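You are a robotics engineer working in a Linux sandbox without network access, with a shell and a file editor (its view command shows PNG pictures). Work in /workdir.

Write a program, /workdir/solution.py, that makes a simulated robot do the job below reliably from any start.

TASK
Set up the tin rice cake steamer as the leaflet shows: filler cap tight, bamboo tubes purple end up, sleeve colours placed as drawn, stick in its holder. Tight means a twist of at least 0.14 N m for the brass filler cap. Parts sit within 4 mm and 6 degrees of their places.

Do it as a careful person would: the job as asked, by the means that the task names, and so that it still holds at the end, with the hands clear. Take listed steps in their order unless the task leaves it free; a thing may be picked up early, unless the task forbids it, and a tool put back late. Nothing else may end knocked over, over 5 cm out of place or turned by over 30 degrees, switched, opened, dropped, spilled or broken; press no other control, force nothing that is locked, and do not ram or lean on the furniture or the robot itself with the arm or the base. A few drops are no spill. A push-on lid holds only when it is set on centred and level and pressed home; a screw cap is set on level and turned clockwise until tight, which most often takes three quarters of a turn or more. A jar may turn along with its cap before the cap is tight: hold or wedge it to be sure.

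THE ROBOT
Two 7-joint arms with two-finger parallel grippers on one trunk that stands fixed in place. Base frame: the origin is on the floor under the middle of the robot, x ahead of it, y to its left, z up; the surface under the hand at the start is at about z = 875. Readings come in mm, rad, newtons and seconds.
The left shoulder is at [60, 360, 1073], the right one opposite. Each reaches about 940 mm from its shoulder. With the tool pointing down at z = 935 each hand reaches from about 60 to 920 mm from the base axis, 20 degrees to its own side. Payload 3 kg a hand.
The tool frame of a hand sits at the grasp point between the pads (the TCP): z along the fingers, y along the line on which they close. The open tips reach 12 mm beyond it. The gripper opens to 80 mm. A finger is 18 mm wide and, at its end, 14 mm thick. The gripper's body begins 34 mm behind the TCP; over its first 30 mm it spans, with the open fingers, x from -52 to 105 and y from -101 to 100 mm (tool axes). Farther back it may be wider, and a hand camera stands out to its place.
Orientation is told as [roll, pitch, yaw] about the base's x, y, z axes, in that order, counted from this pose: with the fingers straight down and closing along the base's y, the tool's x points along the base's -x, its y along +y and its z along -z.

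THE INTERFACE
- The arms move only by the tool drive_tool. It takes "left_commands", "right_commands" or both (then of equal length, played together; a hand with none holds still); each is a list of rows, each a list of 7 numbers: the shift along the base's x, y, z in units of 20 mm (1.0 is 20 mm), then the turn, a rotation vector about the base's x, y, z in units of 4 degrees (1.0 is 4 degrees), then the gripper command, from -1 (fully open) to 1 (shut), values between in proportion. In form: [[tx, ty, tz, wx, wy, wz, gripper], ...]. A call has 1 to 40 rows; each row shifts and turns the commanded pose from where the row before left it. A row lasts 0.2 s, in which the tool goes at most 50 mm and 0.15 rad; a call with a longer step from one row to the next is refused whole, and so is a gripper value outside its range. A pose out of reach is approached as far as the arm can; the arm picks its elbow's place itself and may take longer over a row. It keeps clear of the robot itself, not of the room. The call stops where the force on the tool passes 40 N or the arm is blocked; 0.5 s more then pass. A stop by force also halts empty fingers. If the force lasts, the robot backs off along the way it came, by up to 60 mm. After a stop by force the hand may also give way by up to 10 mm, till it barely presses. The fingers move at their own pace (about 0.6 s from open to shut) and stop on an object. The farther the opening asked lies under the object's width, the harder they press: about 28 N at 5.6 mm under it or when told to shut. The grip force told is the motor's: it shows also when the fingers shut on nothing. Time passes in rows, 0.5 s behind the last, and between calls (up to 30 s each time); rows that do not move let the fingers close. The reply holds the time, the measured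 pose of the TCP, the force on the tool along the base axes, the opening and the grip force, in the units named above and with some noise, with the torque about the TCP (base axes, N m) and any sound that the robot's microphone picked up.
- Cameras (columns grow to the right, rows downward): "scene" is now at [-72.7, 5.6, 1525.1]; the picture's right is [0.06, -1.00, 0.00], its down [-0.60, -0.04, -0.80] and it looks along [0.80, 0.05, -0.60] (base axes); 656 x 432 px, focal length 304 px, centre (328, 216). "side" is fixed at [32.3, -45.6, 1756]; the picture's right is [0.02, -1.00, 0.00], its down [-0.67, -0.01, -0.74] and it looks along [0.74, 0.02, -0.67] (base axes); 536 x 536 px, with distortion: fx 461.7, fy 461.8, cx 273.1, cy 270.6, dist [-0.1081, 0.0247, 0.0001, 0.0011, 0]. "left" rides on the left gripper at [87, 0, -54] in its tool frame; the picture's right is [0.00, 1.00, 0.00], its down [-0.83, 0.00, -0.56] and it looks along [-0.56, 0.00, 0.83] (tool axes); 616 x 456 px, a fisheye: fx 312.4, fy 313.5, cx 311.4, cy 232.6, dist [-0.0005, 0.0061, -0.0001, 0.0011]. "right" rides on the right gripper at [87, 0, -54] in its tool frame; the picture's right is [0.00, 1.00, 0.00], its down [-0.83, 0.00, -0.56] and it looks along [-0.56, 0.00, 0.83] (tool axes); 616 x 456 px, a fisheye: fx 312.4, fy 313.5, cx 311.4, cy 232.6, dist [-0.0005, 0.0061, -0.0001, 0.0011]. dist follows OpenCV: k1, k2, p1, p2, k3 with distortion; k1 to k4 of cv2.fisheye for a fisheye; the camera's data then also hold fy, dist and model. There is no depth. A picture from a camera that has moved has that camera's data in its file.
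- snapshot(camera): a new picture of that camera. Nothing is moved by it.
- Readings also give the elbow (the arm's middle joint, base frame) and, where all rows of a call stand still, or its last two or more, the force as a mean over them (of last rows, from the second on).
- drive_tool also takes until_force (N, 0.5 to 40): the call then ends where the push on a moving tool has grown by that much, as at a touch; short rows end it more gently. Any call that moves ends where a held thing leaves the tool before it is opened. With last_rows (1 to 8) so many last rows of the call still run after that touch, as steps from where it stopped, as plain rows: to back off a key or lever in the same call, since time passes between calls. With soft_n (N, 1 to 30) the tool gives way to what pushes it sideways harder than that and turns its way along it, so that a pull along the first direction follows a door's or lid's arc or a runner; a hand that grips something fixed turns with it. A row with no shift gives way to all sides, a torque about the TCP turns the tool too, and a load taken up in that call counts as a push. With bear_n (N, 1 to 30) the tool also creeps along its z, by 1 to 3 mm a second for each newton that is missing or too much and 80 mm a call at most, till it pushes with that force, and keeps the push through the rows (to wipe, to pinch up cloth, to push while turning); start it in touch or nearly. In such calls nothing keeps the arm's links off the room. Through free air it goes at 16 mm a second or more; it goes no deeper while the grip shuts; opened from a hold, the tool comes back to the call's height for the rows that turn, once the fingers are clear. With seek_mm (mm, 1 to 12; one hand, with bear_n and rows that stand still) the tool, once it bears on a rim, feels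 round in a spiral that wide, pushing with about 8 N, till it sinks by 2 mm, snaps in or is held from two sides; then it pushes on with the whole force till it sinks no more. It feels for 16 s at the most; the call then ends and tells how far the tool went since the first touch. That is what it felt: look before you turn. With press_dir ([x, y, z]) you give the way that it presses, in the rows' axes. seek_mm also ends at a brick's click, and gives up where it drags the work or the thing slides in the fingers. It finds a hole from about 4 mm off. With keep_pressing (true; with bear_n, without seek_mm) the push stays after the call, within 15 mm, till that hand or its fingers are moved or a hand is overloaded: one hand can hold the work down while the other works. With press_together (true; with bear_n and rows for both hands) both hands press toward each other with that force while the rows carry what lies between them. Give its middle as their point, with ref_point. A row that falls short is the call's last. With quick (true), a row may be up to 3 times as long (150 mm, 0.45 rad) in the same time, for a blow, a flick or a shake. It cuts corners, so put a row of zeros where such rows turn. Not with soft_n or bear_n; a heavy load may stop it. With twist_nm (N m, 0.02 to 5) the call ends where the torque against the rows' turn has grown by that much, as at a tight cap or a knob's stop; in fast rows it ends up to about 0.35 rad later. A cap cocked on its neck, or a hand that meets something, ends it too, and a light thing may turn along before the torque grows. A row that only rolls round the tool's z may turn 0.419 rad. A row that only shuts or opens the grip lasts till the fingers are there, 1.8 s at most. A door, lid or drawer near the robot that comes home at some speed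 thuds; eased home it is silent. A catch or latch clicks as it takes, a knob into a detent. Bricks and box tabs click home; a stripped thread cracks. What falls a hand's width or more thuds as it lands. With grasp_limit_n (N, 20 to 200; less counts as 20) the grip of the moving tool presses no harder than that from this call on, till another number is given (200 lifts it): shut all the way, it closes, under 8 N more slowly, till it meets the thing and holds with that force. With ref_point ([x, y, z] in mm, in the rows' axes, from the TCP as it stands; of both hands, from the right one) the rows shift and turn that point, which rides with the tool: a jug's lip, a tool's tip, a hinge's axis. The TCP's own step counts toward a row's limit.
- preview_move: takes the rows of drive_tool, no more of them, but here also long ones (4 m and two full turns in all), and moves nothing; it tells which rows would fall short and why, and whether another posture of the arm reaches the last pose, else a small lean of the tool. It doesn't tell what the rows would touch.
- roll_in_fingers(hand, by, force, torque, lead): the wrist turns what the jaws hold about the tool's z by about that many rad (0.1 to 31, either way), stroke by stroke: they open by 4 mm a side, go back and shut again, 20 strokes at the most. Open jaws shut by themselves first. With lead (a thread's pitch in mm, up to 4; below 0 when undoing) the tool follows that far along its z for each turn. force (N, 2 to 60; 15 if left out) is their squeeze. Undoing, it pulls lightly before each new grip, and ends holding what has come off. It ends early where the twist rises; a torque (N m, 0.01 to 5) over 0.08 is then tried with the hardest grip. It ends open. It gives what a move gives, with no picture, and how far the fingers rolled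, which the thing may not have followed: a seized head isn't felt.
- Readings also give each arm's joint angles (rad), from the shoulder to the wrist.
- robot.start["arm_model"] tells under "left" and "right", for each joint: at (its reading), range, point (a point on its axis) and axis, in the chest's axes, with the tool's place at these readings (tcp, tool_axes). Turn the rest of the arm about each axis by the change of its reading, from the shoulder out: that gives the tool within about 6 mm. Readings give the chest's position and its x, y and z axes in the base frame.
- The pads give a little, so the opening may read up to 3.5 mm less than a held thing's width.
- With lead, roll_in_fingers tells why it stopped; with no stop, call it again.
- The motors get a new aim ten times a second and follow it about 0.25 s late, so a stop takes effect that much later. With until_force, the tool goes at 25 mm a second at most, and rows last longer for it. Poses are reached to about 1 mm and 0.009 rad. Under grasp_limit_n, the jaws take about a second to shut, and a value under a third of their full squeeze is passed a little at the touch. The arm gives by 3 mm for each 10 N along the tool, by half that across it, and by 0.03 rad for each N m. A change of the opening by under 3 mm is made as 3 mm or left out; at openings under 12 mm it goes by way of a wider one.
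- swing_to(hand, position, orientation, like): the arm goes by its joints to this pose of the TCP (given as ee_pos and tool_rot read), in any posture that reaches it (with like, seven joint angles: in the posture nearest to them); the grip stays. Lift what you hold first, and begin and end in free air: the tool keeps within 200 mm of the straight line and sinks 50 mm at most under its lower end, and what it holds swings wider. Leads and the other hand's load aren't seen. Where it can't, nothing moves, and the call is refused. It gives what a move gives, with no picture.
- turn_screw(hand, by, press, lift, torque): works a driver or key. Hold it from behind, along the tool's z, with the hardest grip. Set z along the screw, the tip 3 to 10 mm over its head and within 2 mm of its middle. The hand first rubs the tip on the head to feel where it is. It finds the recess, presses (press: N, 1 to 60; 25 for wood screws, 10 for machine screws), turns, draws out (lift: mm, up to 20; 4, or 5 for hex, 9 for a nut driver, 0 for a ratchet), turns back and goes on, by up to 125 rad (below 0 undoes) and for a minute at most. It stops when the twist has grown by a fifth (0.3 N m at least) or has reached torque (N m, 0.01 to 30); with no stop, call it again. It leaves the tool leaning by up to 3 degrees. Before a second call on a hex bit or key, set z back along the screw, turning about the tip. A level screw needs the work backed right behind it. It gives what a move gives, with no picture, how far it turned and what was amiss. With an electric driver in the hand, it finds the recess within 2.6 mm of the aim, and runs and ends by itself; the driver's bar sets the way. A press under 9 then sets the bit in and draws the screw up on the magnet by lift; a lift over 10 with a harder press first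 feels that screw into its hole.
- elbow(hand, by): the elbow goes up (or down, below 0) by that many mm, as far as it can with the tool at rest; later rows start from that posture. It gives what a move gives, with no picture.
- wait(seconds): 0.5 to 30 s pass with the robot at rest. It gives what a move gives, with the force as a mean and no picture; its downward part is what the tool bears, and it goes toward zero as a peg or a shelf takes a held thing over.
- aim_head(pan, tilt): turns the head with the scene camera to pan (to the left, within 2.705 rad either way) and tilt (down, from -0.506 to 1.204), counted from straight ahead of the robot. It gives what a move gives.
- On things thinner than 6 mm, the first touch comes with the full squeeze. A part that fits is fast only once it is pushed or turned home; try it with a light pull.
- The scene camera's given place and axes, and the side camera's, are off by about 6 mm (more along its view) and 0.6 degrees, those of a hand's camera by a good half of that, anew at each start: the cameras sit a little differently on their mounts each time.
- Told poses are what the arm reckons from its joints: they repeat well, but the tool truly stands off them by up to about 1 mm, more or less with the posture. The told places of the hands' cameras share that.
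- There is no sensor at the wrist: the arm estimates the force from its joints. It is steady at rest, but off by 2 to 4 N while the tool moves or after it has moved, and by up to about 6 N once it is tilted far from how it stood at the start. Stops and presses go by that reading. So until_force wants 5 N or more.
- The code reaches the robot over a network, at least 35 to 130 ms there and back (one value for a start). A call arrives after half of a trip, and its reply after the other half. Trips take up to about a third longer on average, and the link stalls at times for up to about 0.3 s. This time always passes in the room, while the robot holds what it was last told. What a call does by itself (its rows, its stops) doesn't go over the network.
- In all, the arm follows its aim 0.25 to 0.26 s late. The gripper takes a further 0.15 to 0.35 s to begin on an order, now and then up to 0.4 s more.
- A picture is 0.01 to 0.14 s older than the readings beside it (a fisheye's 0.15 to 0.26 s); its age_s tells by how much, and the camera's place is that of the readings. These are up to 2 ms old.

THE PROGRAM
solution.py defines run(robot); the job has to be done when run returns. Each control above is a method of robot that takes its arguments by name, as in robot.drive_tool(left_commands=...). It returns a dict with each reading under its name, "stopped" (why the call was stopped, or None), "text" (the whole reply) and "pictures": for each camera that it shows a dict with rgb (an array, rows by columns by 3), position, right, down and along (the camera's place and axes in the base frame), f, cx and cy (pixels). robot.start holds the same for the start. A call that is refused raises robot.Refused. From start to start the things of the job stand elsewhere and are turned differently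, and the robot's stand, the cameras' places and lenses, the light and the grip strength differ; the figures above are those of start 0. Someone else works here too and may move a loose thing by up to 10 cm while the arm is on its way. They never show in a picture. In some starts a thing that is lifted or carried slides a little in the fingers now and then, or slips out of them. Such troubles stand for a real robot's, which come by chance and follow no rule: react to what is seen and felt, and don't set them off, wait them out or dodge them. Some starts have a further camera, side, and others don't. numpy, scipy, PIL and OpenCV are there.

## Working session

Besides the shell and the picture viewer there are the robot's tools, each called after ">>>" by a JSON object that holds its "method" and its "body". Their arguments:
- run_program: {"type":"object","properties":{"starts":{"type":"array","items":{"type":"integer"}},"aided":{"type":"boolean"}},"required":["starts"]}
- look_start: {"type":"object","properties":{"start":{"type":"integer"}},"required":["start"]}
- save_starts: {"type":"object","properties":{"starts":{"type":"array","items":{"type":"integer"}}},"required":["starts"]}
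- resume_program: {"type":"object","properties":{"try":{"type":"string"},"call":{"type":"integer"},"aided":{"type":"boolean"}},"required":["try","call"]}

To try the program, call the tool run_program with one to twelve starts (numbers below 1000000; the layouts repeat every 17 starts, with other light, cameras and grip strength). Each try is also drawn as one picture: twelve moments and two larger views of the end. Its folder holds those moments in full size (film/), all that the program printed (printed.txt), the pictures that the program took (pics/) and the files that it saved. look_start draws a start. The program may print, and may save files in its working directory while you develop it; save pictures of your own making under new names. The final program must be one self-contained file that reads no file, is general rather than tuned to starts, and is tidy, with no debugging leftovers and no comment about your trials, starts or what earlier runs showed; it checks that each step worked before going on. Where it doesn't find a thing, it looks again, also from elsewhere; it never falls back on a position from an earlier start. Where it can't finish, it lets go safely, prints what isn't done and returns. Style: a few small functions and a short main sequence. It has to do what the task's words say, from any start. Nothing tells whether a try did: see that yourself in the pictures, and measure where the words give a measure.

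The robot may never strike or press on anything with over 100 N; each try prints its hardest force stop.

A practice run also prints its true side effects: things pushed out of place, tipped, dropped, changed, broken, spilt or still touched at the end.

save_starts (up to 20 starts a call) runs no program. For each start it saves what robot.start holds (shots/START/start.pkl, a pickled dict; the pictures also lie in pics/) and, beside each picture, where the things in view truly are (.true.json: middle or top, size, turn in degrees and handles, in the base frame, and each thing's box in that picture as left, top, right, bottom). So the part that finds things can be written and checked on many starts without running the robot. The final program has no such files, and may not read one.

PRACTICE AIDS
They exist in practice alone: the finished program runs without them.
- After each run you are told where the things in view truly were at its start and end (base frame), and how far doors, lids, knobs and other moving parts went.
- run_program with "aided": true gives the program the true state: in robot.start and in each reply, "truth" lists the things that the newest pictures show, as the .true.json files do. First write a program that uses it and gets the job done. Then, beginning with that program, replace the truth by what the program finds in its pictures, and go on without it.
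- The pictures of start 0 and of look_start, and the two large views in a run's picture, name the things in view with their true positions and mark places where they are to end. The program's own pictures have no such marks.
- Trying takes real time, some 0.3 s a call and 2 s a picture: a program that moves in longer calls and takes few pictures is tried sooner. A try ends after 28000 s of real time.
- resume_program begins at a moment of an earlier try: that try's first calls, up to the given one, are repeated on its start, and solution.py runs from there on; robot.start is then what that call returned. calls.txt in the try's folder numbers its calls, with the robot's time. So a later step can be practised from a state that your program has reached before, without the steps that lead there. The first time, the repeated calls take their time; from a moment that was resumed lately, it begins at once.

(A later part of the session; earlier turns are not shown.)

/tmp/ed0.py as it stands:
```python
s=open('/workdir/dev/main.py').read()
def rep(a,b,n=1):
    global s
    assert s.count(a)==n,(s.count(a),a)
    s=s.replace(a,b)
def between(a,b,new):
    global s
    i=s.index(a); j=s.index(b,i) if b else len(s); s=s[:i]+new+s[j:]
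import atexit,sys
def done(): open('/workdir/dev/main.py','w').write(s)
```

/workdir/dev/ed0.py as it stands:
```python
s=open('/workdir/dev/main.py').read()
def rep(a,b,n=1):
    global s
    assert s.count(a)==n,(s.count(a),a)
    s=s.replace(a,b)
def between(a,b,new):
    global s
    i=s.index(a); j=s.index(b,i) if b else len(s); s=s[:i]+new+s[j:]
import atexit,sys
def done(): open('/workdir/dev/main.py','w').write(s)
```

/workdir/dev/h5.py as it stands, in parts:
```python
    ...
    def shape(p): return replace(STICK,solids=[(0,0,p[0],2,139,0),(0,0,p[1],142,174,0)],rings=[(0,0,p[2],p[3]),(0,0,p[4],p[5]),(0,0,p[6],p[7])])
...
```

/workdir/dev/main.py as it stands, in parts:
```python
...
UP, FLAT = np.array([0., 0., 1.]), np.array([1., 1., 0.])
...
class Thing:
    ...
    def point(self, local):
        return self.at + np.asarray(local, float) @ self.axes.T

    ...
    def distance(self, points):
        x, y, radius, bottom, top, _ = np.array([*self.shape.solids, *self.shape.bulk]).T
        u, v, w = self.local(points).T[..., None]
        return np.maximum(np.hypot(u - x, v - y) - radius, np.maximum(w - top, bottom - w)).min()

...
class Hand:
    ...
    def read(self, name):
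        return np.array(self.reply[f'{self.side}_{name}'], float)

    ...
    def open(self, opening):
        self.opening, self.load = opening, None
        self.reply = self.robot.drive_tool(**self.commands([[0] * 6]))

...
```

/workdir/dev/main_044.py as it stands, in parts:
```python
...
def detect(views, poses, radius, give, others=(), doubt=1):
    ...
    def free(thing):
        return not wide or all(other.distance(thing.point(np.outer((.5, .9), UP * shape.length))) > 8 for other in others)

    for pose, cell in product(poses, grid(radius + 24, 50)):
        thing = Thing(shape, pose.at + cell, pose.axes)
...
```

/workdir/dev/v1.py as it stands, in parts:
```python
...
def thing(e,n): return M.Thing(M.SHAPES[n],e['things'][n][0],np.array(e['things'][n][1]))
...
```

>>> {"method": "run_program", "body": {"starts": [83,84,85,86,87,88,89,90,91,92,93,94], "aided": true}}

```text
start 83: the program ran to its end; ended at 7 s after 7 calls; force stops 0; side effects: none; picture: runs/045_start83/film.png
truly, at the start (base frame, mm): tin steamer boiler middle [667.0, 196.0, 935.0], turned -94.0 degrees; tin nozzle lid middle [696.0, -56.0, 898.0], turned -54.0 degrees; bamboo tube middle [754.0, -205.0, 956.0], turned -89.0 degrees; cloth grip sleeve middle [652.0, -244.0, 916.0], turned -89.0 degrees; bamboo tube middle [756.0, -261.0, 956.0], turned -89.0 degrees; cloth grip sleeve middle [654.0, -308.0, 916.0], turned -89.0 degrees; bamboo tube middle [757.0, -317.0, 956.0], turned -89.0 degrees; cloth grip sleeve middle [651.0, -180.0, 916.0], turned -89.0 degrees; push stick middle [756.0, -364.0, 969.0], turned -89.0 degrees; brass filler cap middle [658.0, -362.0, 897.0], turned -89.0 degrees; ice block middle [861.0, 138.0, 896.0], turned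 -180.0 degrees; steamer parts tray middle [699.0, -174.0, 892.0], turned -89.0 degrees; ice block middle [885.0, 90.0, 896.0], turned -180.0 degrees; ice tub middle [885.0, 115.0, 890.0], turned -180.0 degrees; melamine bowl middle [885.0, 275.0, 903.0], turned -180.0 degrees; ice block middle [909.0, 138.0, 896.0], turned -180.0 degrees
truly, at the end (base frame, mm): tin steamer boiler middle [667.0, 196.0, 935.0], turned -94.0 degrees; tin nozzle lid middle [696.0, -56.0, 898.0], turned -54.0 degrees; bamboo tube middle [754.0, -205.0, 956.0], turned -89.0 degrees; cloth grip sleeve middle [652.0, -244.0, 916.0], turned -89.0 degrees; bamboo tube middle [756.0, -261.0, 956.0], turned -89.0 degrees; cloth grip sleeve middle [654.0, -308.0, 916.0], turned -89.0 degrees; bamboo tube middle [757.0, -317.0, 956.0], turned -89.0 degrees; cloth grip sleeve middle [651.0, -180.0, 916.0], turned -89.0 degrees; push stick middle [756.0, -364.0, 969.0], turned -89.0 degrees; brass filler cap middle [658.0, -362.0, 897.0], turned -89.0 degrees; steamer leaflet middle [689.0, 568.0, 1008.0], turned -88.0 degrees; melamine bowl middle [885.0, 275.0, 903.0], turned -180.0 degrees; steamer parts tray middle [699.0, -174.0, 892.0], turned -89.0 degrees; saucer middle [885.0, 435.0, 884.0], turned -180.0 degrees; ice block middle [861.0, 138.0, 896.0], turned -180.0 degrees
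[] IndexError: list index out of range

start 84: the program ran to its end; ended at 8 s after 7 calls; force stops 0; side effects: none; picture: runs/045_start84/film.png
truly, at the start (base frame, mm): tin steamer boiler middle [703.0, 236.0, 935.0], turned -87.0 degrees; tin nozzle lid middle [690.0, -12.0, 898.0], turned -55.0 degrees; bamboo tube middle [745.0, -163.0, 956.0], turned -90.0 degrees; cloth grip sleeve middle [642.0, -199.0, 916.0], turned -90.0 degrees; bamboo tube middle [745.0, -219.0, 956.0], turned -90.0 degrees; cloth grip sleeve middle [642.0, -263.0, 916.0], turned -90.0 degrees; bamboo tube middle [745.0, -275.0, 956.0], turned -90.0 degrees; cloth grip sleeve middle [642.0, -135.0, 916.0], turned -90.0 degrees; push stick middle [743.0, -321.0, 969.0], turned -90.0 degrees; brass filler cap middle [645.0, -317.0, 897.0], turned -90.0 degrees; steamer parts tray middle [690.0, -130.0, 892.0], turned -90.0 degrees
truly, at the end (base frame, mm): tin steamer boiler middle [703.0, 236.0, 935.0], turned -87.0 degrees; tin nozzle lid middle [690.0, -12.0, 898.0], turned -55.0 degrees; bamboo tube middle [745.0, -163.0, 956.0], turned -90.0 degrees; cloth grip sleeve middle [642.0, -199.0, 916.0], turned -90.0 degrees; bamboo tube middle [745.0, -219.0, 956.0], turned -90.0 degrees; cloth grip sleeve middle [642.0, -263.0, 916.0], turned -90.0 degrees; bamboo tube middle [745.0, -275.0, 956.0], turned -90.0 degrees; cloth grip sleeve middle [642.0, -135.0, 916.0], turned -90.0 degrees; push stick middle [743.0, -321.0, 969.0], turned -90.0 degrees; brass filler cap middle [645.0, -317.0, 897.0], turned -90.0 degrees; steamer leaflet middle [691.0, 600.0, 1008.0], turned -92.0 degrees; melamine bowl middle [885.0, 325.0, 903.0], turned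 -180.0 degrees; ice block middle [861.0, 188.0, 896.0], turned -180.0 degrees; steamer parts tray middle [690.0, -130.0, 892.0], turned -90.0 degrees; ice block middle [909.0, 188.0, 896.0], turned -180.0 degrees; saucer middle [885.0, 485.0, 884.0], turned -180.0 degrees
[] IndexError: list index out of range

start 85: the program ran to its end; ended at 7 s after 7 calls; force stops 0; side effects: none; picture: runs/045_start85/film.png
truly, at the start (base frame, mm): tin steamer boiler middle [735.0, 253.0, 935.0], turned -95.0 degrees; tin nozzle lid middle [743.0, -6.0, 898.0], turned -53.0 degrees; bamboo tube middle [803.0, -155.0, 956.0], turned -88.0 degrees; cloth grip sleeve middle [701.0, -194.0, 916.0], turned -88.0 degrees; bamboo tube middle [805.0, -211.0, 956.0], turned -88.0 degrees; cloth grip sleeve middle [703.0, -258.0, 916.0], turned -88.0 degrees; bamboo tube middle [807.0, -267.0, 956.0], turned -88.0 degrees; cloth grip sleeve middle [699.0, -130.0, 916.0], turned -88.0 degrees; push stick middle [807.0, -313.0, 969.0], turned -88.0 degrees; brass filler cap middle [708.0, -312.0, 897.0], turned -88.0 degrees; steamer parts tray middle [747.0, -124.0, 892.0], turned -88.0 degrees; ice block middle [911.0, 188.0, 896.0], turned -180.0 degrees
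truly, at the end (base frame, mm): tin steamer boiler middle [735.0, 253.0, 935.0], turned -95.0 degrees; tin nozzle lid middle [743.0, -6.0, 898.0], turned -53.0 degrees; bamboo tube middle [803.0, -155.0, 956.0], turned -88.0 degrees; cloth grip sleeve middle [701.0, -194.0, 916.0], turned -88.0 degrees; bamboo tube middle [805.0, -211.0, 956.0], turned -88.0 degrees; cloth grip sleeve middle [703.0, -258.0, 916.0], turned -88.0 degrees; bamboo tube middle [807.0, -267.0, 956.0], turned -88.0 degrees; cloth grip sleeve middle [699.0, -130.0, 916.0], turned -88.0 degrees; push stick middle [807.0, -313.0, 969.0], turned -88.0 degrees; brass filler cap middle [708.0, -312.0, 897.0], turned -88.0 degrees; steamer leaflet middle [733.0, 616.0, 1008.0], turned -90.0 degrees; melamine bowl middle [935.0, 325.0, 903.0], turned -180.0 degrees; ice block middle [911.0, 188.0, 896.0], turned -180.0 degrees
[] IndexError: list index out of range

start 86: the program ran to its end; ended at 7 s after 7 calls; force stops 0; side effects: none; picture: runs/045_start86/film.png
truly, at the start (base frame, mm): tin steamer boiler middle [737.0, 242.0, 935.0], turned -86.0 degrees; tin nozzle lid middle [742.0, -6.0, 898.0], turned -54.0 degrees; bamboo tube middle [801.0, -156.0, 956.0], turned -89.0 degrees; cloth grip sleeve middle [698.0, -195.0, 916.0], turned -89.0 degrees; bamboo tube middle [802.0, -212.0, 956.0], turned -89.0 degrees; cloth grip sleeve middle [700.0, -259.0, 916.0], turned -89.0 degrees; bamboo tube middle [803.0, -268.0, 956.0], turned -89.0 degrees; cloth grip sleeve middle [697.0, -131.0, 916.0], turned -89.0 degrees; push stick middle [802.0, -314.0, 969.0], turned -89.0 degrees; brass filler cap middle [704.0, -312.0, 897.0], turned -89.0 degrees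; steamer parts tray middle [745.0, -124.0, 892.0], turned -89.0 degrees; ice block middle [911.0, 188.0, 896.0], turned -180.0 degrees; drinking glass middle [910.0, -185.0, 918.0], turned -180.0 degrees; ice block middle [935.0, 140.0, 896.0], turned -180.0 degrees
truly, at the end (base frame, mm): tin steamer boiler middle [737.0, 242.0, 935.0], turned -86.0 degrees; tin nozzle lid middle [742.0, -6.0, 898.0], turned -54.0 degrees; bamboo tube middle [801.0, -156.0, 956.0], turned -89.0 degrees; cloth grip sleeve middle [698.0, -195.0, 916.0], turned -89.0 degrees; bamboo tube middle [802.0, -212.0, 956.0], turned -89.0 degrees; cloth grip sleeve middle [700.0, -259.0, 916.0], turned -89.0 degrees; bamboo tube middle [803.0, -268.0, 956.0], turned -89.0 degrees; cloth grip sleeve middle [697.0, -131.0, 916.0], turned -89.0 degrees; push stick middle [802.0, -314.0, 969.0], turned -89.0 degrees; brass filler cap middle [704.0, -312.0, 897.0], turned -89.0 degrees; steamer leaflet middle [727.0, 605.0, 1008.0], turned -91.0 degrees; melamine bowl middle [935.0, 325.0, 903.0], turned -180.0 degrees; ice block middle [911.0, 188.0, 896.0], turned -180.0 degrees
[] IndexError: list index out of range

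start 87: the program ran to its end; ended at 7 s after 7 calls; force stops 0; side effects: none; picture: runs/045_start87/film.png
truly, at the start (base frame, mm): tin steamer boiler middle [662.0, 239.0, 935.0], turned -90.0 degrees; tin nozzle lid middle [688.0, -7.0, 898.0], turned -53.0 degrees; bamboo tube middle [748.0, -157.0, 956.0], turned -88.0 degrees; cloth grip sleeve middle [647.0, -196.0, 916.0], turned -88.0 degrees; bamboo tube middle [750.0, -213.0, 956.0], turned -88.0 degrees; cloth grip sleeve middle [649.0, -260.0, 916.0], turned -88.0 degrees; bamboo tube middle [752.0, -269.0, 956.0], turned -88.0 degrees; cloth grip sleeve middle [644.0, -132.0, 916.0], turned -88.0 degrees; push stick middle [752.0, -315.0, 969.0], turned -88.0 degrees; brass filler cap middle [653.0, -314.0, 897.0], turned -88.0 degrees; steamer parts tray middle [692.0, -125.0, 892.0], turned -88.0 degrees; calamansi middle [849.0, -457.0, 889.0], turned -101.0 degrees
truly, at the end (base frame, mm): tin steamer boiler middle [662.0, 239.0, 935.0], turned -90.0 degrees; tin nozzle lid middle [688.0, -7.0, 898.0], turned -53.0 degrees; bamboo tube middle [748.0, -157.0, 956.0], turned -88.0 degrees; cloth grip sleeve middle [647.0, -196.0, 916.0], turned -88.0 degrees; bamboo tube middle [750.0, -213.0, 956.0], turned -88.0 degrees; cloth grip sleeve middle [649.0, -260.0, 916.0], turned -88.0 degrees; bamboo tube middle [752.0, -269.0, 956.0], turned -88.0 degrees; cloth grip sleeve middle [644.0, -132.0, 916.0], turned -88.0 degrees; push stick middle [752.0, -315.0, 969.0], turned -88.0 degrees; brass filler cap middle [653.0, -314.0, 897.0], turned -88.0 degrees; steamer leaflet middle [682.0, 610.0, 1008.0], turned -93.0 degrees; melamine bowl middle [885.0,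 325.0, 903.0], turned -180.0 degrees; ice block middle [861.0, 188.0, 896.0], turned -180.0 degrees; saucer middle [885.0, 485.0, 884.0], turned -180.0 degrees; ice block middle [909.0, 188.0, 896.0], turned -180.0 degrees; steamer parts tray middle [692.0, -125.0, 892.0], turned -88.0 degrees
[] IndexError: list index out of range

start 88: the program ran to its end; ended at 7 s after 7 calls; force stops 0; side effects: none; picture: runs/045_start88/film.png
truly, at the start (base frame, mm): tin steamer boiler middle [738.0, 192.0, 935.0], turned -85.0 degrees; tin nozzle lid middle [740.0, -62.0, 898.0], turned -55.0 degrees; bamboo tube middle [795.0, -213.0, 956.0], turned -90.0 degrees; cloth grip sleeve middle [692.0, -249.0, 916.0], turned -90.0 degrees; bamboo tube middle [795.0, -269.0, 956.0], turned -90.0 degrees; cloth grip sleeve middle [692.0, -313.0, 916.0], turned -90.0 degrees; bamboo tube middle [795.0, -325.0, 956.0], turned -90.0 degrees; cloth grip sleeve middle [692.0, -185.0, 916.0], turned -90.0 degrees; push stick middle [793.0, -372.0, 969.0], turned -90.0 degrees; brass filler cap middle [695.0, -367.0, 897.0], turned -90.0 degrees; steamer parts tray middle [740.0, -180.0, 892.0], turned -90.0 degrees
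truly, at the end (base frame, mm): tin steamer boiler middle [738.0, 192.0, 935.0], turned -85.0 degrees; tin nozzle lid middle [740.0, -62.0, 898.0], turned -55.0 degrees; bamboo tube middle [795.0, -213.0, 956.0], turned -90.0 degrees; cloth grip sleeve middle [692.0, -249.0, 916.0], turned -90.0 degrees; bamboo tube middle [795.0, -269.0, 956.0], turned -90.0 degrees; cloth grip sleeve middle [692.0, -313.0, 916.0], turned -90.0 degrees; bamboo tube middle [795.0, -325.0, 956.0], turned -90.0 degrees; cloth grip sleeve middle [692.0, -185.0, 916.0], turned -90.0 degrees; push stick middle [793.0, -372.0, 969.0], turned -90.0 degrees; brass filler cap middle [695.0, -367.0, 897.0], turned -90.0 degrees; steamer leaflet middle [744.0, 567.0, 1008.0], turned -92.0 degrees; melamine bowl middle [935.0, 275.0, 903.0], turned 180.0 degrees; steamer parts tray middle [740.0, -180.0, 892.0], turned -90.0 degrees
[] IndexError: list index out of range

start 89: the program ran to its end; ended at 7 s after 7 calls; force stops 0; side effects: none; picture: runs/045_start89/film.png
truly, at the start (base frame, mm): tin steamer boiler middle [670.0, 188.0, 935.0], turned -83.0 degrees; tin nozzle lid middle [688.0, -63.0, 898.0], turned -58.0 degrees; bamboo tube middle [736.0, -216.0, 956.0], turned -93.0 degrees; cloth grip sleeve middle [631.0, -247.0, 916.0], turned -93.0 degrees; bamboo tube middle [733.0, -272.0, 956.0], turned -93.0 degrees; cloth grip sleeve middle [628.0, -311.0, 916.0], turned -93.0 degrees; bamboo tube middle [730.0, -328.0, 956.0], turned -93.0 degrees; cloth grip sleeve middle [634.0, -183.0, 916.0], turned -93.0 degrees; push stick middle [726.0, -374.0, 969.0], turned -93.0 degrees; brass filler cap middle [628.0, -365.0, 897.0], turned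 -93.0 degrees; steamer parts tray middle [682.0, -181.0, 892.0], turned -93.0 degrees
truly, at the end (base frame, mm): tin steamer boiler middle [670.0, 188.0, 935.0], turned -83.0 degrees; tin nozzle lid middle [688.0, -63.0, 898.0], turned -58.0 degrees; bamboo tube middle [736.0, -216.0, 956.0], turned -93.0 degrees; cloth grip sleeve middle [631.0, -247.0, 916.0], turned -93.0 degrees; bamboo tube middle [733.0, -272.0, 956.0], turned -93.0 degrees; cloth grip sleeve middle [628.0, -311.0, 916.0], turned -93.0 degrees; bamboo tube middle [730.0, -328.0, 956.0], turned -93.0 degrees; cloth grip sleeve middle [634.0, -183.0, 916.0], turned -93.0 degrees; push stick middle [726.0, -374.0, 969.0], turned -93.0 degrees; brass filler cap middle [628.0, -365.0, 897.0], turned -93.0 degrees; steamer leaflet middle [678.0, 578.0, 1008.0], turned -87.0 degrees; melamine bowl middle [885.0, 275.0, 903.0], turned -180.0 degrees; steamer parts tray middle [682.0, -181.0, 892.0], turned -93.0 degrees; saucer middle [885.0, 435.0, 884.0], turned -180.0 degrees; ice block middle [861.0, 138.0, 896.0], turned -180.0 degrees
[] IndexError: list index out of range

start 90: the program ran to its end; ended at 8 s after 7 calls; force stops 0; side effects: none; picture: runs/045_start90/film.png
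truly, at the start (base frame, mm): tin steamer boiler middle [696.0, 241.0, 935.0], turned -87.0 degrees; tin nozzle lid middle [698.0, -4.0, 898.0], turned -59.0 degrees; bamboo tube middle [741.0, -159.0, 956.0], turned -94.0 degrees; cloth grip sleeve middle [636.0, -187.0, 916.0], turned -94.0 degrees; bamboo tube middle [737.0, -215.0, 956.0], turned -94.0 degrees; cloth grip sleeve middle [631.0, -250.0, 916.0], turned -94.0 degrees; bamboo tube middle [732.0, -270.0, 956.0], turned -94.0 degrees; cloth grip sleeve middle [640.0, -123.0, 916.0], turned -94.0 degrees; push stick middle [727.0, -316.0, 969.0], turned -94.0 degrees; brass filler cap middle [629.0, -304.0, 897.0], turned -94.0 degrees; steamer parts tray middle [689.0, -122.0, 892.0], turned -94.0 degrees; drinking glass middle [860.0, -185.0, 918.0], turned -180.0 degrees; calamansi middle [849.0, -457.0, 889.0], turned -101.0 degrees
truly, at the end (base frame, mm): tin steamer boiler middle [696.0, 241.0, 935.0], turned -87.0 degrees; tin nozzle lid middle [698.0, -4.0, 898.0], turned -59.0 degrees; bamboo tube middle [741.0, -159.0, 956.0], turned -94.0 degrees; cloth grip sleeve middle [636.0, -187.0, 916.0], turned -94.0 degrees; bamboo tube middle [737.0, -215.0, 956.0], turned -94.0 degrees; cloth grip sleeve middle [631.0, -250.0, 916.0], turned -94.0 degrees; bamboo tube middle [732.0, -270.0, 956.0], turned -94.0 degrees; cloth grip sleeve middle [640.0, -123.0, 916.0], turned -94.0 degrees; push stick middle [727.0, -316.0, 969.0], turned -94.0 degrees; brass filler cap middle [629.0, -304.0, 897.0], turned -94.0 degrees; steamer leaflet middle [683.0, 603.0, 1008.0], turned -87.0 degrees; melamine bowl middle [885.0, 325.0, 903.0], turned -180.0 degrees; ice block middle [861.0, 188.0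, 896.0], turned -180.0 degrees; steamer parts tray middle [689.0, -122.0, 892.0], turned -94.0 degrees; ice block middle [909.0, 188.0, 896.0], turned -180.0 degrees; saucer middle [885.0, 485.0, 884.0], turned -180.0 degrees
[] IndexError: list index out of range

start 91: the program ran to its end; ended at 8 s after 7 calls; force stops 0; side effects: none; picture: runs/045_start91/film.png
truly, at the start (base frame, mm): tin steamer boiler middle [657.0, 251.0, 935.0], turned -91.0 degrees; tin nozzle lid middle [698.0, -5.0, 898.0], turned -59.0 degrees; bamboo tube middle [743.0, -159.0, 956.0], turned -94.0 degrees; cloth grip sleeve middle [637.0, -188.0, 916.0], turned -94.0 degrees; bamboo tube middle [739.0, -215.0, 956.0], turned -94.0 degrees; cloth grip sleeve middle [633.0, -252.0, 916.0], turned -94.0 degrees; bamboo tube middle [735.0, -271.0, 956.0], turned -94.0 degrees; cloth grip sleeve middle [642.0, -124.0, 916.0], turned -94.0 degrees; push stick middle [730.0, -317.0, 969.0], turned -94.0 degrees; brass filler cap middle [632.0, -306.0, 897.0], turned -94.0 degrees; steamer parts tray middle [690.0, -122.0, 892.0], turned -94.0 degrees; ice block middle [861.0, 188.0, 896.0], turned 180.0 degrees
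truly, at the end (base frame, mm): tin steamer boiler middle [657.0, 251.0, 935.0], turned -91.0 degrees; tin nozzle lid middle [698.0, -5.0, 898.0], turned -59.0 degrees; bamboo tube middle [743.0, -159.0, 956.0], turned -94.0 degrees; cloth grip sleeve middle [637.0, -188.0, 916.0], turned -94.0 degrees; bamboo tube middle [739.0, -215.0, 956.0], turned -94.0 degrees; cloth grip sleeve middle [633.0, -252.0, 916.0], turned -94.0 degrees; bamboo tube middle [735.0, -271.0, 956.0], turned -94.0 degrees; cloth grip sleeve middle [642.0, -124.0, 916.0], turned -94.0 degrees; push stick middle [730.0, -317.0, 969.0], turned -94.0 degrees; brass filler cap middle [632.0, -306.0, 897.0], turned -94.0 degrees; steamer leaflet middle [674.0, 617.0, 1008.0], turned -92.0 degrees; melamine bowl middle [885.0, 325.0, 903.0], turned 180.0 degrees; ice block middle [861.0, 188.0, 896.0], turned 180.0 degrees; saucer middle [885.0, 485.0, 884.0], turned 180.0 degrees; steamer parts tray middle [690.0, -122.0, 892.0], turned -94.0 degrees; ice block middle [909.0, 188.0, 896.0], turned 180.0 degrees
[] IndexError: list index out of range

start 92: the program ran to its end; ended at 8 s after 7 calls; force stops 0; side effects: none; picture: runs/045_start92/film.png
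truly, at the start (base frame, mm): tin steamer boiler middle [686.0, 253.0, 935.0], turned -96.0 degrees; tin nozzle lid middle [683.0, -9.0, 898.0], turned -57.0 degrees; bamboo tube middle [733.0, -161.0, 956.0], turned -92.0 degrees; cloth grip sleeve middle [629.0, -194.0, 916.0], turned -92.0 degrees; bamboo tube middle [731.0, -217.0, 956.0], turned -92.0 degrees; cloth grip sleeve middle [627.0, -258.0, 916.0], turned -92.0 degrees; bamboo tube middle [730.0, -273.0, 956.0], turned -92.0 degrees; cloth grip sleeve middle [631.0, -130.0, 916.0], turned -92.0 degrees; push stick middle [727.0, -320.0, 969.0], turned -92.0 degrees; brass filler cap middle [628.0, -312.0, 897.0], turned -92.0 degrees; steamer parts tray middle [679.0, -127.0, 892.0], turned -92.0 degrees; drinking glass middle [860.0, -185.0, 918.0], turned 180.0 degrees; ice block middle [861.0, 188.0, 896.0], turned 180.0 degrees
truly, at the end (base frame, mm): tin steamer boiler middle [686.0, 253.0, 935.0], turned -96.0 degrees; tin nozzle lid middle [683.0, -9.0, 898.0], turned -57.0 degrees; bamboo tube middle [733.0, -161.0, 956.0], turned -92.0 degrees; cloth grip sleeve middle [629.0, -194.0, 916.0], turned -92.0 degrees; bamboo tube middle [731.0, -217.0, 956.0], turned -92.0 degrees; cloth grip sleeve middle [627.0, -258.0, 916.0], turned -92.0 degrees; bamboo tube middle [730.0, -273.0, 956.0], turned -92.0 degrees; cloth grip sleeve middle [631.0, -130.0, 916.0], turned -92.0 degrees; push stick middle [727.0, -320.0, 969.0], turned -92.0 degrees; brass filler cap middle [628.0, -312.0, 897.0], turned -92.0 degrees; steamer leaflet middle [677.0, 607.0, 1008.0], turned -87.0 degrees; melamine bowl middle [885.0, 325.0, 903.0], turned 180.0 degrees; ice block middle [861.0, 188.0, 896.0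], turned 180.0 degrees; steamer parts tray middle [679.0, -127.0, 892.0], turned -92.0 degrees; saucer middle [885.0, 485.0, 884.0], turned 180.0 degrees; ice block middle [909.0, 188.0, 896.0], turned 180.0 degrees
[] IndexError: list index out of range

start 93: the program ran to its end; ended at 8 s after 7 calls; force stops 0; side effects: none; picture: runs/045_start93/film.png
truly, at the start (base frame, mm): tin steamer boiler middle [688.0, 307.0, 935.0], turned -89.0 degrees; tin nozzle lid middle [679.0, 39.0, 898.0], turned -54.0 degrees; bamboo tube middle [738.0, -111.0, 956.0], turned -89.0 degrees; cloth grip sleeve middle [636.0, -149.0, 916.0], turned -89.0 degrees; bamboo tube middle [739.0, -167.0, 956.0], turned -89.0 degrees; cloth grip sleeve middle [637.0, -213.0, 916.0], turned -89.0 degrees; bamboo tube middle [740.0, -223.0, 956.0], turned -89.0 degrees; cloth grip sleeve middle [634.0, -85.0, 916.0], turned -89.0 degrees; push stick middle [740.0, -269.0, 969.0], turned -89.0 degrees; brass filler cap middle [641.0, -267.0, 897.0], turned -89.0 degrees; steamer parts tray middle [682.0, -79.0, 892.0], turned -89.0 degrees; drinking glass middle [860.0, -135.0, 918.0], turned 180.0 degrees
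truly, at the end (base frame, mm): tin steamer boiler middle [688.0, 307.0, 935.0], turned -89.0 degrees; tin nozzle lid middle [679.0, 39.0, 898.0], turned -54.0 degrees; bamboo tube middle [738.0, -111.0, 956.0], turned -89.0 degrees; cloth grip sleeve middle [636.0, -149.0, 916.0], turned -89.0 degrees; bamboo tube middle [739.0, -167.0, 956.0], turned -89.0 degrees; cloth grip sleeve middle [637.0, -213.0, 916.0], turned -89.0 degrees; bamboo tube middle [740.0, -223.0, 956.0], turned -89.0 degrees; cloth grip sleeve middle [634.0, -85.0, 916.0], turned -89.0 degrees; push stick middle [740.0, -269.0, 969.0], turned -89.0 degrees; brass filler cap middle [641.0, -267.0, 897.0], turned -89.0 degrees; ice block middle [861.0, 238.0, 896.0], turned 180.0 degrees; melamine bowl middle [885.0, 375.0, 903.0], turned 180.0 degrees; steamer leaflet middle [698.0, 658.0, 1008.0], turned -90.0 degrees; ice block middle [885.0, 190.0, 896.0], turned 180.0 degrees; ice block middle [909.0, 238.0, 896.0], turned 180.0 degrees; ice tub middle [885.0, 215.0, 890.0], turned 180.0 degrees
[] IndexError: list index out of range

start 94: the program ran to its end; ended at 8 s after 7 calls; force stops 0; side effects: none; picture: runs/045_start94/film.png
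truly, at the start (base frame, mm): tin steamer boiler middle [669.0, 194.0, 935.0], turned -94.0 degrees; tin nozzle lid middle [678.0, -62.0, 898.0], turned -56.0 degrees; bamboo tube middle [730.0, -214.0, 956.0], turned -91.0 degrees; cloth grip sleeve middle [627.0, -248.0, 916.0], turned -91.0 degrees; bamboo tube middle [729.0, -270.0, 956.0], turned -91.0 degrees; cloth grip sleeve middle [625.0, -312.0, 916.0], turned -91.0 degrees; bamboo tube middle [728.0, -326.0, 956.0], turned -91.0 degrees; cloth grip sleeve middle [628.0, -184.0, 916.0], turned -91.0 degrees; push stick middle [726.0, -373.0, 969.0], turned -91.0 degrees; brass filler cap middle [627.0, -366.0, 897.0], turned -91.0 degrees; steamer parts tray middle [676.0, -180.0, 892.0], turned -91.0 degrees; drinking glass middle [860.0, -235.0, 918.0], turned -180.0 degrees
truly, at the end (base frame, mm): tin steamer boiler middle [669.0, 194.0, 935.0], turned -94.0 degrees; tin nozzle lid middle [678.0, -62.0, 898.0], turned -56.0 degrees; bamboo tube middle [730.0, -214.0, 956.0], turned -91.0 degrees; cloth grip sleeve middle [627.0, -248.0, 916.0], turned -91.0 degrees; bamboo tube middle [729.0, -270.0, 956.0], turned -91.0 degrees; cloth grip sleeve middle [625.0, -312.0, 916.0], turned -91.0 degrees; bamboo tube middle [728.0, -326.0, 956.0], turned -91.0 degrees; cloth grip sleeve middle [628.0, -184.0, 916.0], turned -91.0 degrees; push stick middle [726.0, -373.0, 969.0], turned -91.0 degrees; brass filler cap middle [627.0, -366.0, 897.0], turned -91.0 degrees; steamer leaflet middle [674.0, 540.0, 1008.0], turned -87.0 degrees; melamine bowl middle [885.0, 275.0, 903.0], turned -180.0 degrees; steamer parts tray middle [676.0, -180.0, 892.0], turned -91.0 degrees; saucer middle [885.0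, 435.0, 884.0], turned -180.0 degrees; ice block middle [861.0, 138.0, 896.0], turned -180.0 degrees
[] IndexError: list index out of range
```

```bash
cd /workdir; tail -25 runs/045_start83/out.txt; sed -n '/^def detect/,/^def discover/p' dev/main.py
```

```text
  File "solution.py", line 1087, in attempt
    _D['job'] = self; print('STEP', title, max(h.reply['clock'] for h in (self.left, self.right)), f'cpu {time.process_time():.0f}'); return _attempt(self, title, *a)
                                                                                                                                             ~~~~~~~~^^^^^^^^^^^^^^^^^
  File "solution.py", line 992, in attempt
    step(*arguments)
    ~~~~^^^^^^^^^^^^
  File "solution.py", line 679, in survey
    self.search(self.left, ['boiler', 'leaflet'], np.array([700, 280, 0]))
    ~~~~~~~~~~~^^^^^^^^^^^^^^^^^^^^^^^^^^^^^^^^^^^^^^^^^^^^^^^^^^^^^^^^^^^
  File "solution.py", line 631, in search
    thing = discover(views, shape, middle * FLAT + UP * HEIGHTS.get(name, height), others)
  File "solution.py", line 357, in discover
    return detect(views, poses, 300, FREE)
  File "solution.py", line 1049, in detect
    thing = _detect(views, poses, radius, give, others, -9)
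  File "solution.py", line 343, in detect
    if free(thing):
       ~~~~^^^^^^^
  File "solution.py", line 336, in free
    core = thing.point(np.outer((.5, .9), UP * shape.length))
                                               ^^^^^^^^^^^^
  File "solution.py", line 95, in length
    return self.solids[0][3] + self.solids[-1][4]
           ~~~~~~~~~~~^^^
IndexError: list index out of range
def detect(views, poses, radius, give, others=(), doubt=1):
    """Find a thing within a radius of one of the given poses, or give None."""
    shape, shifts, guesses, wide = poses[0].shape, grid(min(radius, 25), 2), [], radius > 25

    def free(thing):
        core = thing.point(np.outer((.5, .9), UP * shape.length))
        return not wide or all(other.distance(core) > 8 for other in others)

    for pose, cell in product(poses, grid(radius + 24, 50)):
        thing = Thing(shape, pose.at + cell, pose.axes)
        if not wide or views[0].shows(views[0].project(thing.point(UP * shape.rings[0][3]))):
            thing.at += shifts[views[0].likeness(thing, () if wide else others, shifts).argmax()]
            if free(thing):
                guesses.append(thing)
    guesses = best_first(guesses, [sum(view.likeness(thing)[0] for view in views) for thing in guesses])[:12]
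    for thing in guesses:
        fit(views, thing, give, others)
        thing.score = np.mean([view.likeness(thing, others) for view in views]) * free(thing)
    seen = [thing for thing in guesses if thing.score >= shape.least * doubt]
    return max(seen, key=lambda thing: thing.score, default=None)


def discover(views, shape, around, others):
```

```bash
cd /workdir; dev/py - <<'EOF'
exec(open('/workdir/dev/ed0.py').read())
rep("""        core = thing.point(np.outer((.5, .9), UP * shape.length))
        return not wide or all(other.distance(core) > 8 for other in others)
""", """        return not wide or all(other.distance(thing.point(np.outer((.5, .9), UP * shape.length))) > 8
                               for other in others)
""")
done()
EOF
dev/buildtip 5; diff <(sed -n '/^class Job/,$p' dev/main_044.py) <(sed -n '/^class Job/,$p' dev/main.py) | grep -c .
```

```text
1020 dev/main.py
248
```

>>> {"method": "run_program", "body": {"starts": [83,84], "aided": true}}

```text
start 83: the program ran to its end; ended at 916 s after 489 calls; force stops 0; side effects: none; picture: runs/046_start83/film.png
truly, at the start (base frame, mm): tin steamer boiler middle [667.0, 196.0, 935.0], turned -94.0 degrees; tin nozzle lid middle [696.0, -56.0, 898.0], turned -54.0 degrees; bamboo tube middle [754.0, -205.0, 956.0], turned -89.0 degrees; cloth grip sleeve middle [652.0, -244.0, 916.0], turned -89.0 degrees; bamboo tube middle [756.0, -261.0, 956.0], turned -89.0 degrees; cloth grip sleeve middle [654.0, -308.0, 916.0], turned -89.0 degrees; bamboo tube middle [757.0, -317.0, 956.0], turned -89.0 degrees; cloth grip sleeve middle [651.0, -180.0, 916.0], turned -89.0 degrees; push stick middle [756.0, -364.0, 969.0], turned -89.0 degrees; brass filler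 cap middle [658.0, -362.0, 897.0], turned -89.0 degrees; ice block middle [861.0, 138.0, 896.0], turned -180.0 degrees; steamer parts tray middle [699.0, -174.0, 892.0], turned -89.0 degrees; ice block middle [885.0, 90.0, 896.0], turned -180.0 degrees; ice tub middle [885.0, 115.0, 890.0], turned -180.0 degrees; melamine bowl middle [885.0, 275.0, 903.0], turned -180.0 degrees; ice block middle [909.0, 138.0, 896.0], turned -180.0 degrees
truly, at the end (base frame, mm): tin steamer boiler middle [667.0, 195.0, 935.0], turned -94.0 degrees; tin nozzle lid middle [666.0, 195.0, 990.0], turned -94.0 degrees; bamboo tube middle [690.0, 239.0, 1058.0], turned 8.0 degrees; cloth grip sleeve middle [652.0, -244.0, 916.0], turned -89.0 degrees; bamboo tube middle [683.0, 149.0, 1058.0], turned 25.0 degrees; cloth grip sleeve middle [654.0, -308.0, 916.0], turned -89.0 degrees; bamboo tube middle [703.0, -98.0, 896.0], turned -157.0 degrees; cloth grip sleeve middle [651.0, -180.0, 916.0], turned -89.0 degrees; push stick middle [758.0, -363.0, 968.0], turned -89.0 degrees; brass filler cap middle [722.0, 191.0, 1000.0], turned 86.0 degrees; steamer leaflet middle [689.0, 568.0, 1008.0], turned -88.0 degrees; steamer parts tray middle [699.0, -174.0, 892.0], turned -89.0 degrees
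truly, parts that move: bowl cabinet left drawer slides from 0 (shut) to 328 (open) mm: 0 at the start, 0 to 0 on the way, 0 at the end; bowl cabinet right drawer slides from 0 (shut) to 328 (open) mm: 0 at the start, 0 to 0 on the way, 0 at the end
['put in the front tube: there is no room for the right hand', 'put in the front tube: there is no room for the right hand', 'put in the front tube: there is no room for the right hand', 'put in the front tube: there is no room for the right hand', 'put in the front tube: there is no room for the right hand', 'Not done: put in the front tube, and all that follows it.'] Not done: put in the front tube, and all that follows it.

start 84: the program ran to its end; ended at 343 s after 211 calls; force stops 0; side effects: none; picture: runs/046_start84/film.png
truly, at the start (base frame, mm): tin steamer boiler middle [703.0, 236.0, 935.0], turned -87.0 degrees; tin nozzle lid middle [690.0, -12.0, 898.0], turned -55.0 degrees; bamboo tube middle [745.0, -163.0, 956.0], turned -90.0 degrees; cloth grip sleeve middle [642.0, -199.0, 916.0], turned -90.0 degrees; bamboo tube middle [745.0, -219.0, 956.0], turned -90.0 degrees; cloth grip sleeve middle [642.0, -263.0, 916.0], turned -90.0 degrees; bamboo tube middle [745.0, -275.0, 956.0], turned -90.0 degrees; cloth grip sleeve middle [642.0, -135.0, 916.0], turned -90.0 degrees; push stick middle [743.0, -321.0, 969.0], turned -90.0 degrees; brass filler cap middle [645.0, -317.0, 897.0], turned -90.0 degrees; steamer parts tray middle [690.0, -130.0, 892.0], turned -90.0 degrees
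truly, at the end (base frame, mm): tin steamer boiler middle [703.0, 236.0, 935.0], turned -87.0 degrees; tin nozzle lid middle [704.0, 236.0, 990.0], turned -87.0 degrees; bamboo tube middle [745.0, -163.0, 956.0], turned -90.0 degrees; cloth grip sleeve middle [642.0, -199.0, 916.0], turned -90.0 degrees; bamboo tube middle [745.0, -219.0, 956.0], turned -90.0 degrees; cloth grip sleeve middle [642.0, -263.0, 916.0], turned -90.0 degrees; bamboo tube middle [745.0, -275.0, 956.0], turned -90.0 degrees; cloth grip sleeve middle [642.0, -135.0, 916.0], turned -90.0 degrees; push stick middle [745.0, -321.0, 968.0], turned -90.0 degrees; brass filler cap middle [694.0, -289.0, 897.0], turned -98.0 degrees; steamer leaflet middle [691.0, 600.0, 1008.0], turned -92.0 degrees; steamer parts tray middle [690.0, -130.0, 892.0], turned -90.0 degrees
truly, parts that move: bowl cabinet left drawer slides from 0 (shut) to 328 (open) mm: 0 at the start, 0 to 0 on the way, 0 at the end; ice crusher lid turns from 0 (shut) to 110 (open) degrees: -0 at the start, -0 to -0 on the way, -0 at the end; bowl cabinet right drawer slides from 0 (shut) to 328 (open) mm: 0 at the start, 0 to 0 on the way, 0 at the end
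['put on the cap: there is no room for the right hand', 'put on the cap: there is no room for the right hand', 'put on the cap: there is no room for the right hand', 'put on the cap: there is no room for the right hand', 'put on the cap: there is no room for the right hand', 'Not done: put on the cap, and all that follows it.'] Not done: put on the cap, and all that follows it.
```

```bash
cd /workdir; sed -n '/STEP put on the cap/,$p' runs/046_start84/out.txt | grep -v "SEE tube\|SEE sleeve\|SEE stick\|SEE rim" | cut -c1-200 | head -30; echo ======; sed -n '/STEP put in the front tube/,$p' runs/046_start83/out.txt | grep -v "SEE cap\|SEE sleeve\|SEE stick\|SEE rim" | cut -c1-200 | head -50
```

```text
STEP put on the cap 139.8 cpu 28
   SEE cap #22 right r8 0.77 by sight [ 645.  -316.1  880.9] d[1.  3.3 0. ] tilt 0.0 ERR [-0.   0.9 -0.1] tt 0 0.0s
   CHOOSE right [ 644.  -319.4  907.9] [64. 24.] room 11.8 stretch 466
   SEE cap #23 right r14 0.57 by sight [ 645.3 -318.   881.5] d[1.3 1.5 0.6] tilt 0.1 ERR [ 0.3 -1.   0.5] tt 0 0.0s
   STOP right pick [ 645.9 -318.3  953.9] to [ 645.3 -318.   953.5] [63.8 24. ] F [-1.8 -0.9  0.3] w 15.9 stopped in row 5 (right hand): the held thing 
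put on the cap: it slipped out of the fingers
   POSTURE left [-0.562, -0.358, 0.435] [0.293, -0.332, -0.284] [ 519.9  380.1 1209.7] [0.1 0. ]
   SEE cap #27 right r300 0.70 by search [ 646.4 -321.4  880.8] d tilt 0.1 ERR [ 0.4 -0.5 -0.2] tt 0 1.3s
   CHOOSE right [ 646.4 -321.5  907.8] [63.7 24. ] room 12.3 stretch 469
   SEE cap #29 right r14 0.03 LOW by sight [ 631.  -309.   880.8] d[-15.4  12.5  -0. ] tilt 0.1 ERR [-63.1 -20.   -0.2] tt 0 0.0s
put on the cap: it is no longer there
   SHORT right clear_hands [ 644.8 -320.8 1013.4] to [ 646.4 -321.5 1012.8] [63.8 24. ] F [-0.4 -1.4 -1.5] w 56.6  [-0.15, 0.11, 0.147, 2.145, 0.529, 0.77, -1.48]
   SEE cap #33 right r300 0.69 by search [ 695.2 -289.1  881. ] d tilt 0.1 ERR [ 1.2 -0.1  0. ] tt 0 1.2s
  MISHAP choose: there is no room for the right hand
put on the cap: there is no room for the right hand
   SEE cap #37 right r8 0.73 by sight [ 694.1 -288.8  881. ] d[-1.1  0.3 -0. ] tilt 0.1 ERR [0.1 0.2 0. ] tt 0 0.0s
  MISHAP choose: there is no room for the right hand
put on the cap: there is no room for the right hand
   SHORT right travel [ 520.2 -381.6 1210.4] to [ 520. -380. 1210.] [ 0.3 -0.1] F [-1.1  0.3  0. ] w 79.5  [-0.311, -0.323, 0.225, 2.049, 0.07, 1.412, -0.113]
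   SEE cap #40 right r8 0.72 by sight [ 694.2 -288.9  881. ] d[-1.   0.2  0. ] tilt 0.1 ERR [0.2 0.1 0. ] tt 0 0.0s
  MISHAP choose: there is no room for the right hand
put on the cap: there is no room for the right hand
   SEE cap #43 right r8 0.70 by sight [ 693.8 -288.8  881. ] d[-1.4  0.2  0. ] tilt 0.1 ERR [-0.2  0.2  0. ] tt 0 0.0s
  MISHAP choose: there is no room for the right hand
put on the cap: there is no room for the right hand
   SHORT left travel [ 645.7  262.5 1212.3] to [ 644.9  263.5 1211.2] [-25.   11.8] F [-1.5  0.1 -2.3] w 79.9  [0.01, -0.026, 0.134, 1.791, 0.072, 1.18, -0.312]
   SEE cap #46 right r8 0.68 by sight [ 693.7 -288.7  881. ] d[-1.5  0.3  0. ] tilt 0.1 ERR [-0.3  0.3  0. ] tt 0 0.0s
  MISHAP choose: there is no room for the right hand
put on the cap: there is no room for the right hand
   SEE cap #49 right r8 0.72 by sight [ 693.8 -288.9  881. ] d[-1.4  0.2  0. ] tilt 0.1 ERR [-0.2  0.1  0. ] tt 0 0.0s
======
STEP put in the front tube 682.1 cpu 72
   SEE tube #63 right r8 0.82 by sight [ 761.6 -317.6  878.4] d[-0.1 -3.5 -0. ] tilt 0.2 ERR [ 4.5 -0.4 -2.6] tt 0 0.0s
   CHOOSE right [ 761.6 -313.7 1010.4] [-66.2  20. ] room 12.8 stretch 622
   SEE tube #64 right r14 0.64 by sight [ 759.3 -319.3  880.2] d[-2.4 -5.2  1.7] tilt 0.3 ERR [ 2.1 -2.  -0.8] tt 0 0.0s
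   LOAD tube #65 right 0.76 tcp in thing [  0.8  -0.6 131.3] tilt 0.4 w 29.6 ERR [ 0.9  0.3 -0.1] tt 0
  TIPPED front tube [686.4 -57.8 880.9] [([703.0, -98.0, 896.0], 90)]
put in the front tube: dropped on purpose
   SHORT right travel [ 603.8   32.4 1209.2] to [ 604.1   33.8 1207.7] [-0.1  0. ] F [1.1 0.6 1.4] w 80.1  [0.403, 0.417, 0.311, 1.161, -0.127, 1.583, 0.689]
   SEE tube #69 right r300 0.08 LOW by search [445.7  88.  881. ] d tilt 0.0 ERR [-237.3  -61.  -102. ] tt 0 2.1s
   SEE tube #69 right r200 0.64 by search [673.8 -28.9 892.4] d tilt 87.8 ERR [ 0.7  0.4 -0.8] tt 90 46.5s
   SHORT right travel [ 660.7  -83.8 1038.4] to [ 659.2  -84.5 1038.3] [-16.3  19.9] F [ 0.8 -0.2  1.8] w 80.1  [0.335, 0.257, 0.147, 1.897, -0.393, 0.768, 1.011]
   SEE tube #71 right r14 0.68 by search [674.6 -27.5 894.7] d[0.9 1.4 2.3] tilt 88.9 ERR [0.6 1.3 0.1] tt 90 0.1s
  MISHAP choose: there is no room for the right hand
put in the front tube: there is no room for the right hand
   SEE tube #75 right r8 0.64 by sight [673.  -29.3 894.7] d[-1.6 -1.7  0. ] tilt 88.9 ERR [-1.4 -0.6  0.1] tt 90 0.0s
  MISHAP choose: there is no room for the right hand
put in the front tube: there is no room for the right hand
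   SEE tube #78 right r8 0.63 by sight [673.3 -29.2 894.7] d[-1.4 -1.6  0. ] tilt 88.9 ERR [-1.3 -0.5  0.1] tt 90 0.0s
  MISHAP choose: there is no room for the right hand
put in the front tube: there is no room for the right hand
   SEE tube #81 right r8 0.64 by sight [673.  -29.2 894.7] d[-1.7 -1.7  0. ] tilt 88.9 ERR [-1.2 -0.4  0.1] tt 90 0.0s
  MISHAP choose: there is no room for the right hand
put in the front tube: there is no room for the right hand
   SEE tube #84 right r8 0.63 by sight [673.1 -29.3 894.7] d[-1.5 -1.8  0. ] tilt 88.9 ERR [-1.5 -0.7  0.1] tt 90 0.0s
  MISHAP choose: there is no room for the right hand
put in the front tube: there is no room for the right hand
   SEE tube #87 right r8 0.64 by sight [673.5 -29.1 894.7] d[-1.2 -1.6  0. ] tilt 88.9 ERR [-1.3 -0.6  0.1] tt 90 0.0s
  MISHAP choose: there is no room for the right hand
put in the front tube: there is no room for the right hand
   SHORT left travel [ 604.9  173.6 1212.9] to [ 605.   172.5 1211.2] [20.5 12.3] F [-0.7  0.3  2.7] w 80.1  [-0.07, -0.07, 0.426, 1.826, -0.115, 1.215, 0.749]
   SEE tube #90 right r8 0.64 by sight [673.  -29.3 894.7] d[-1.7 -1.8  0. ] tilt 88.9 ERR [-1.3 -0.6  0.1] tt 90 0.0s
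  MISHAP choose: there is no room for the right hand
put in the front tube: there is no room for the right hand
Not done: put in the front tube, and all that follows it.
```

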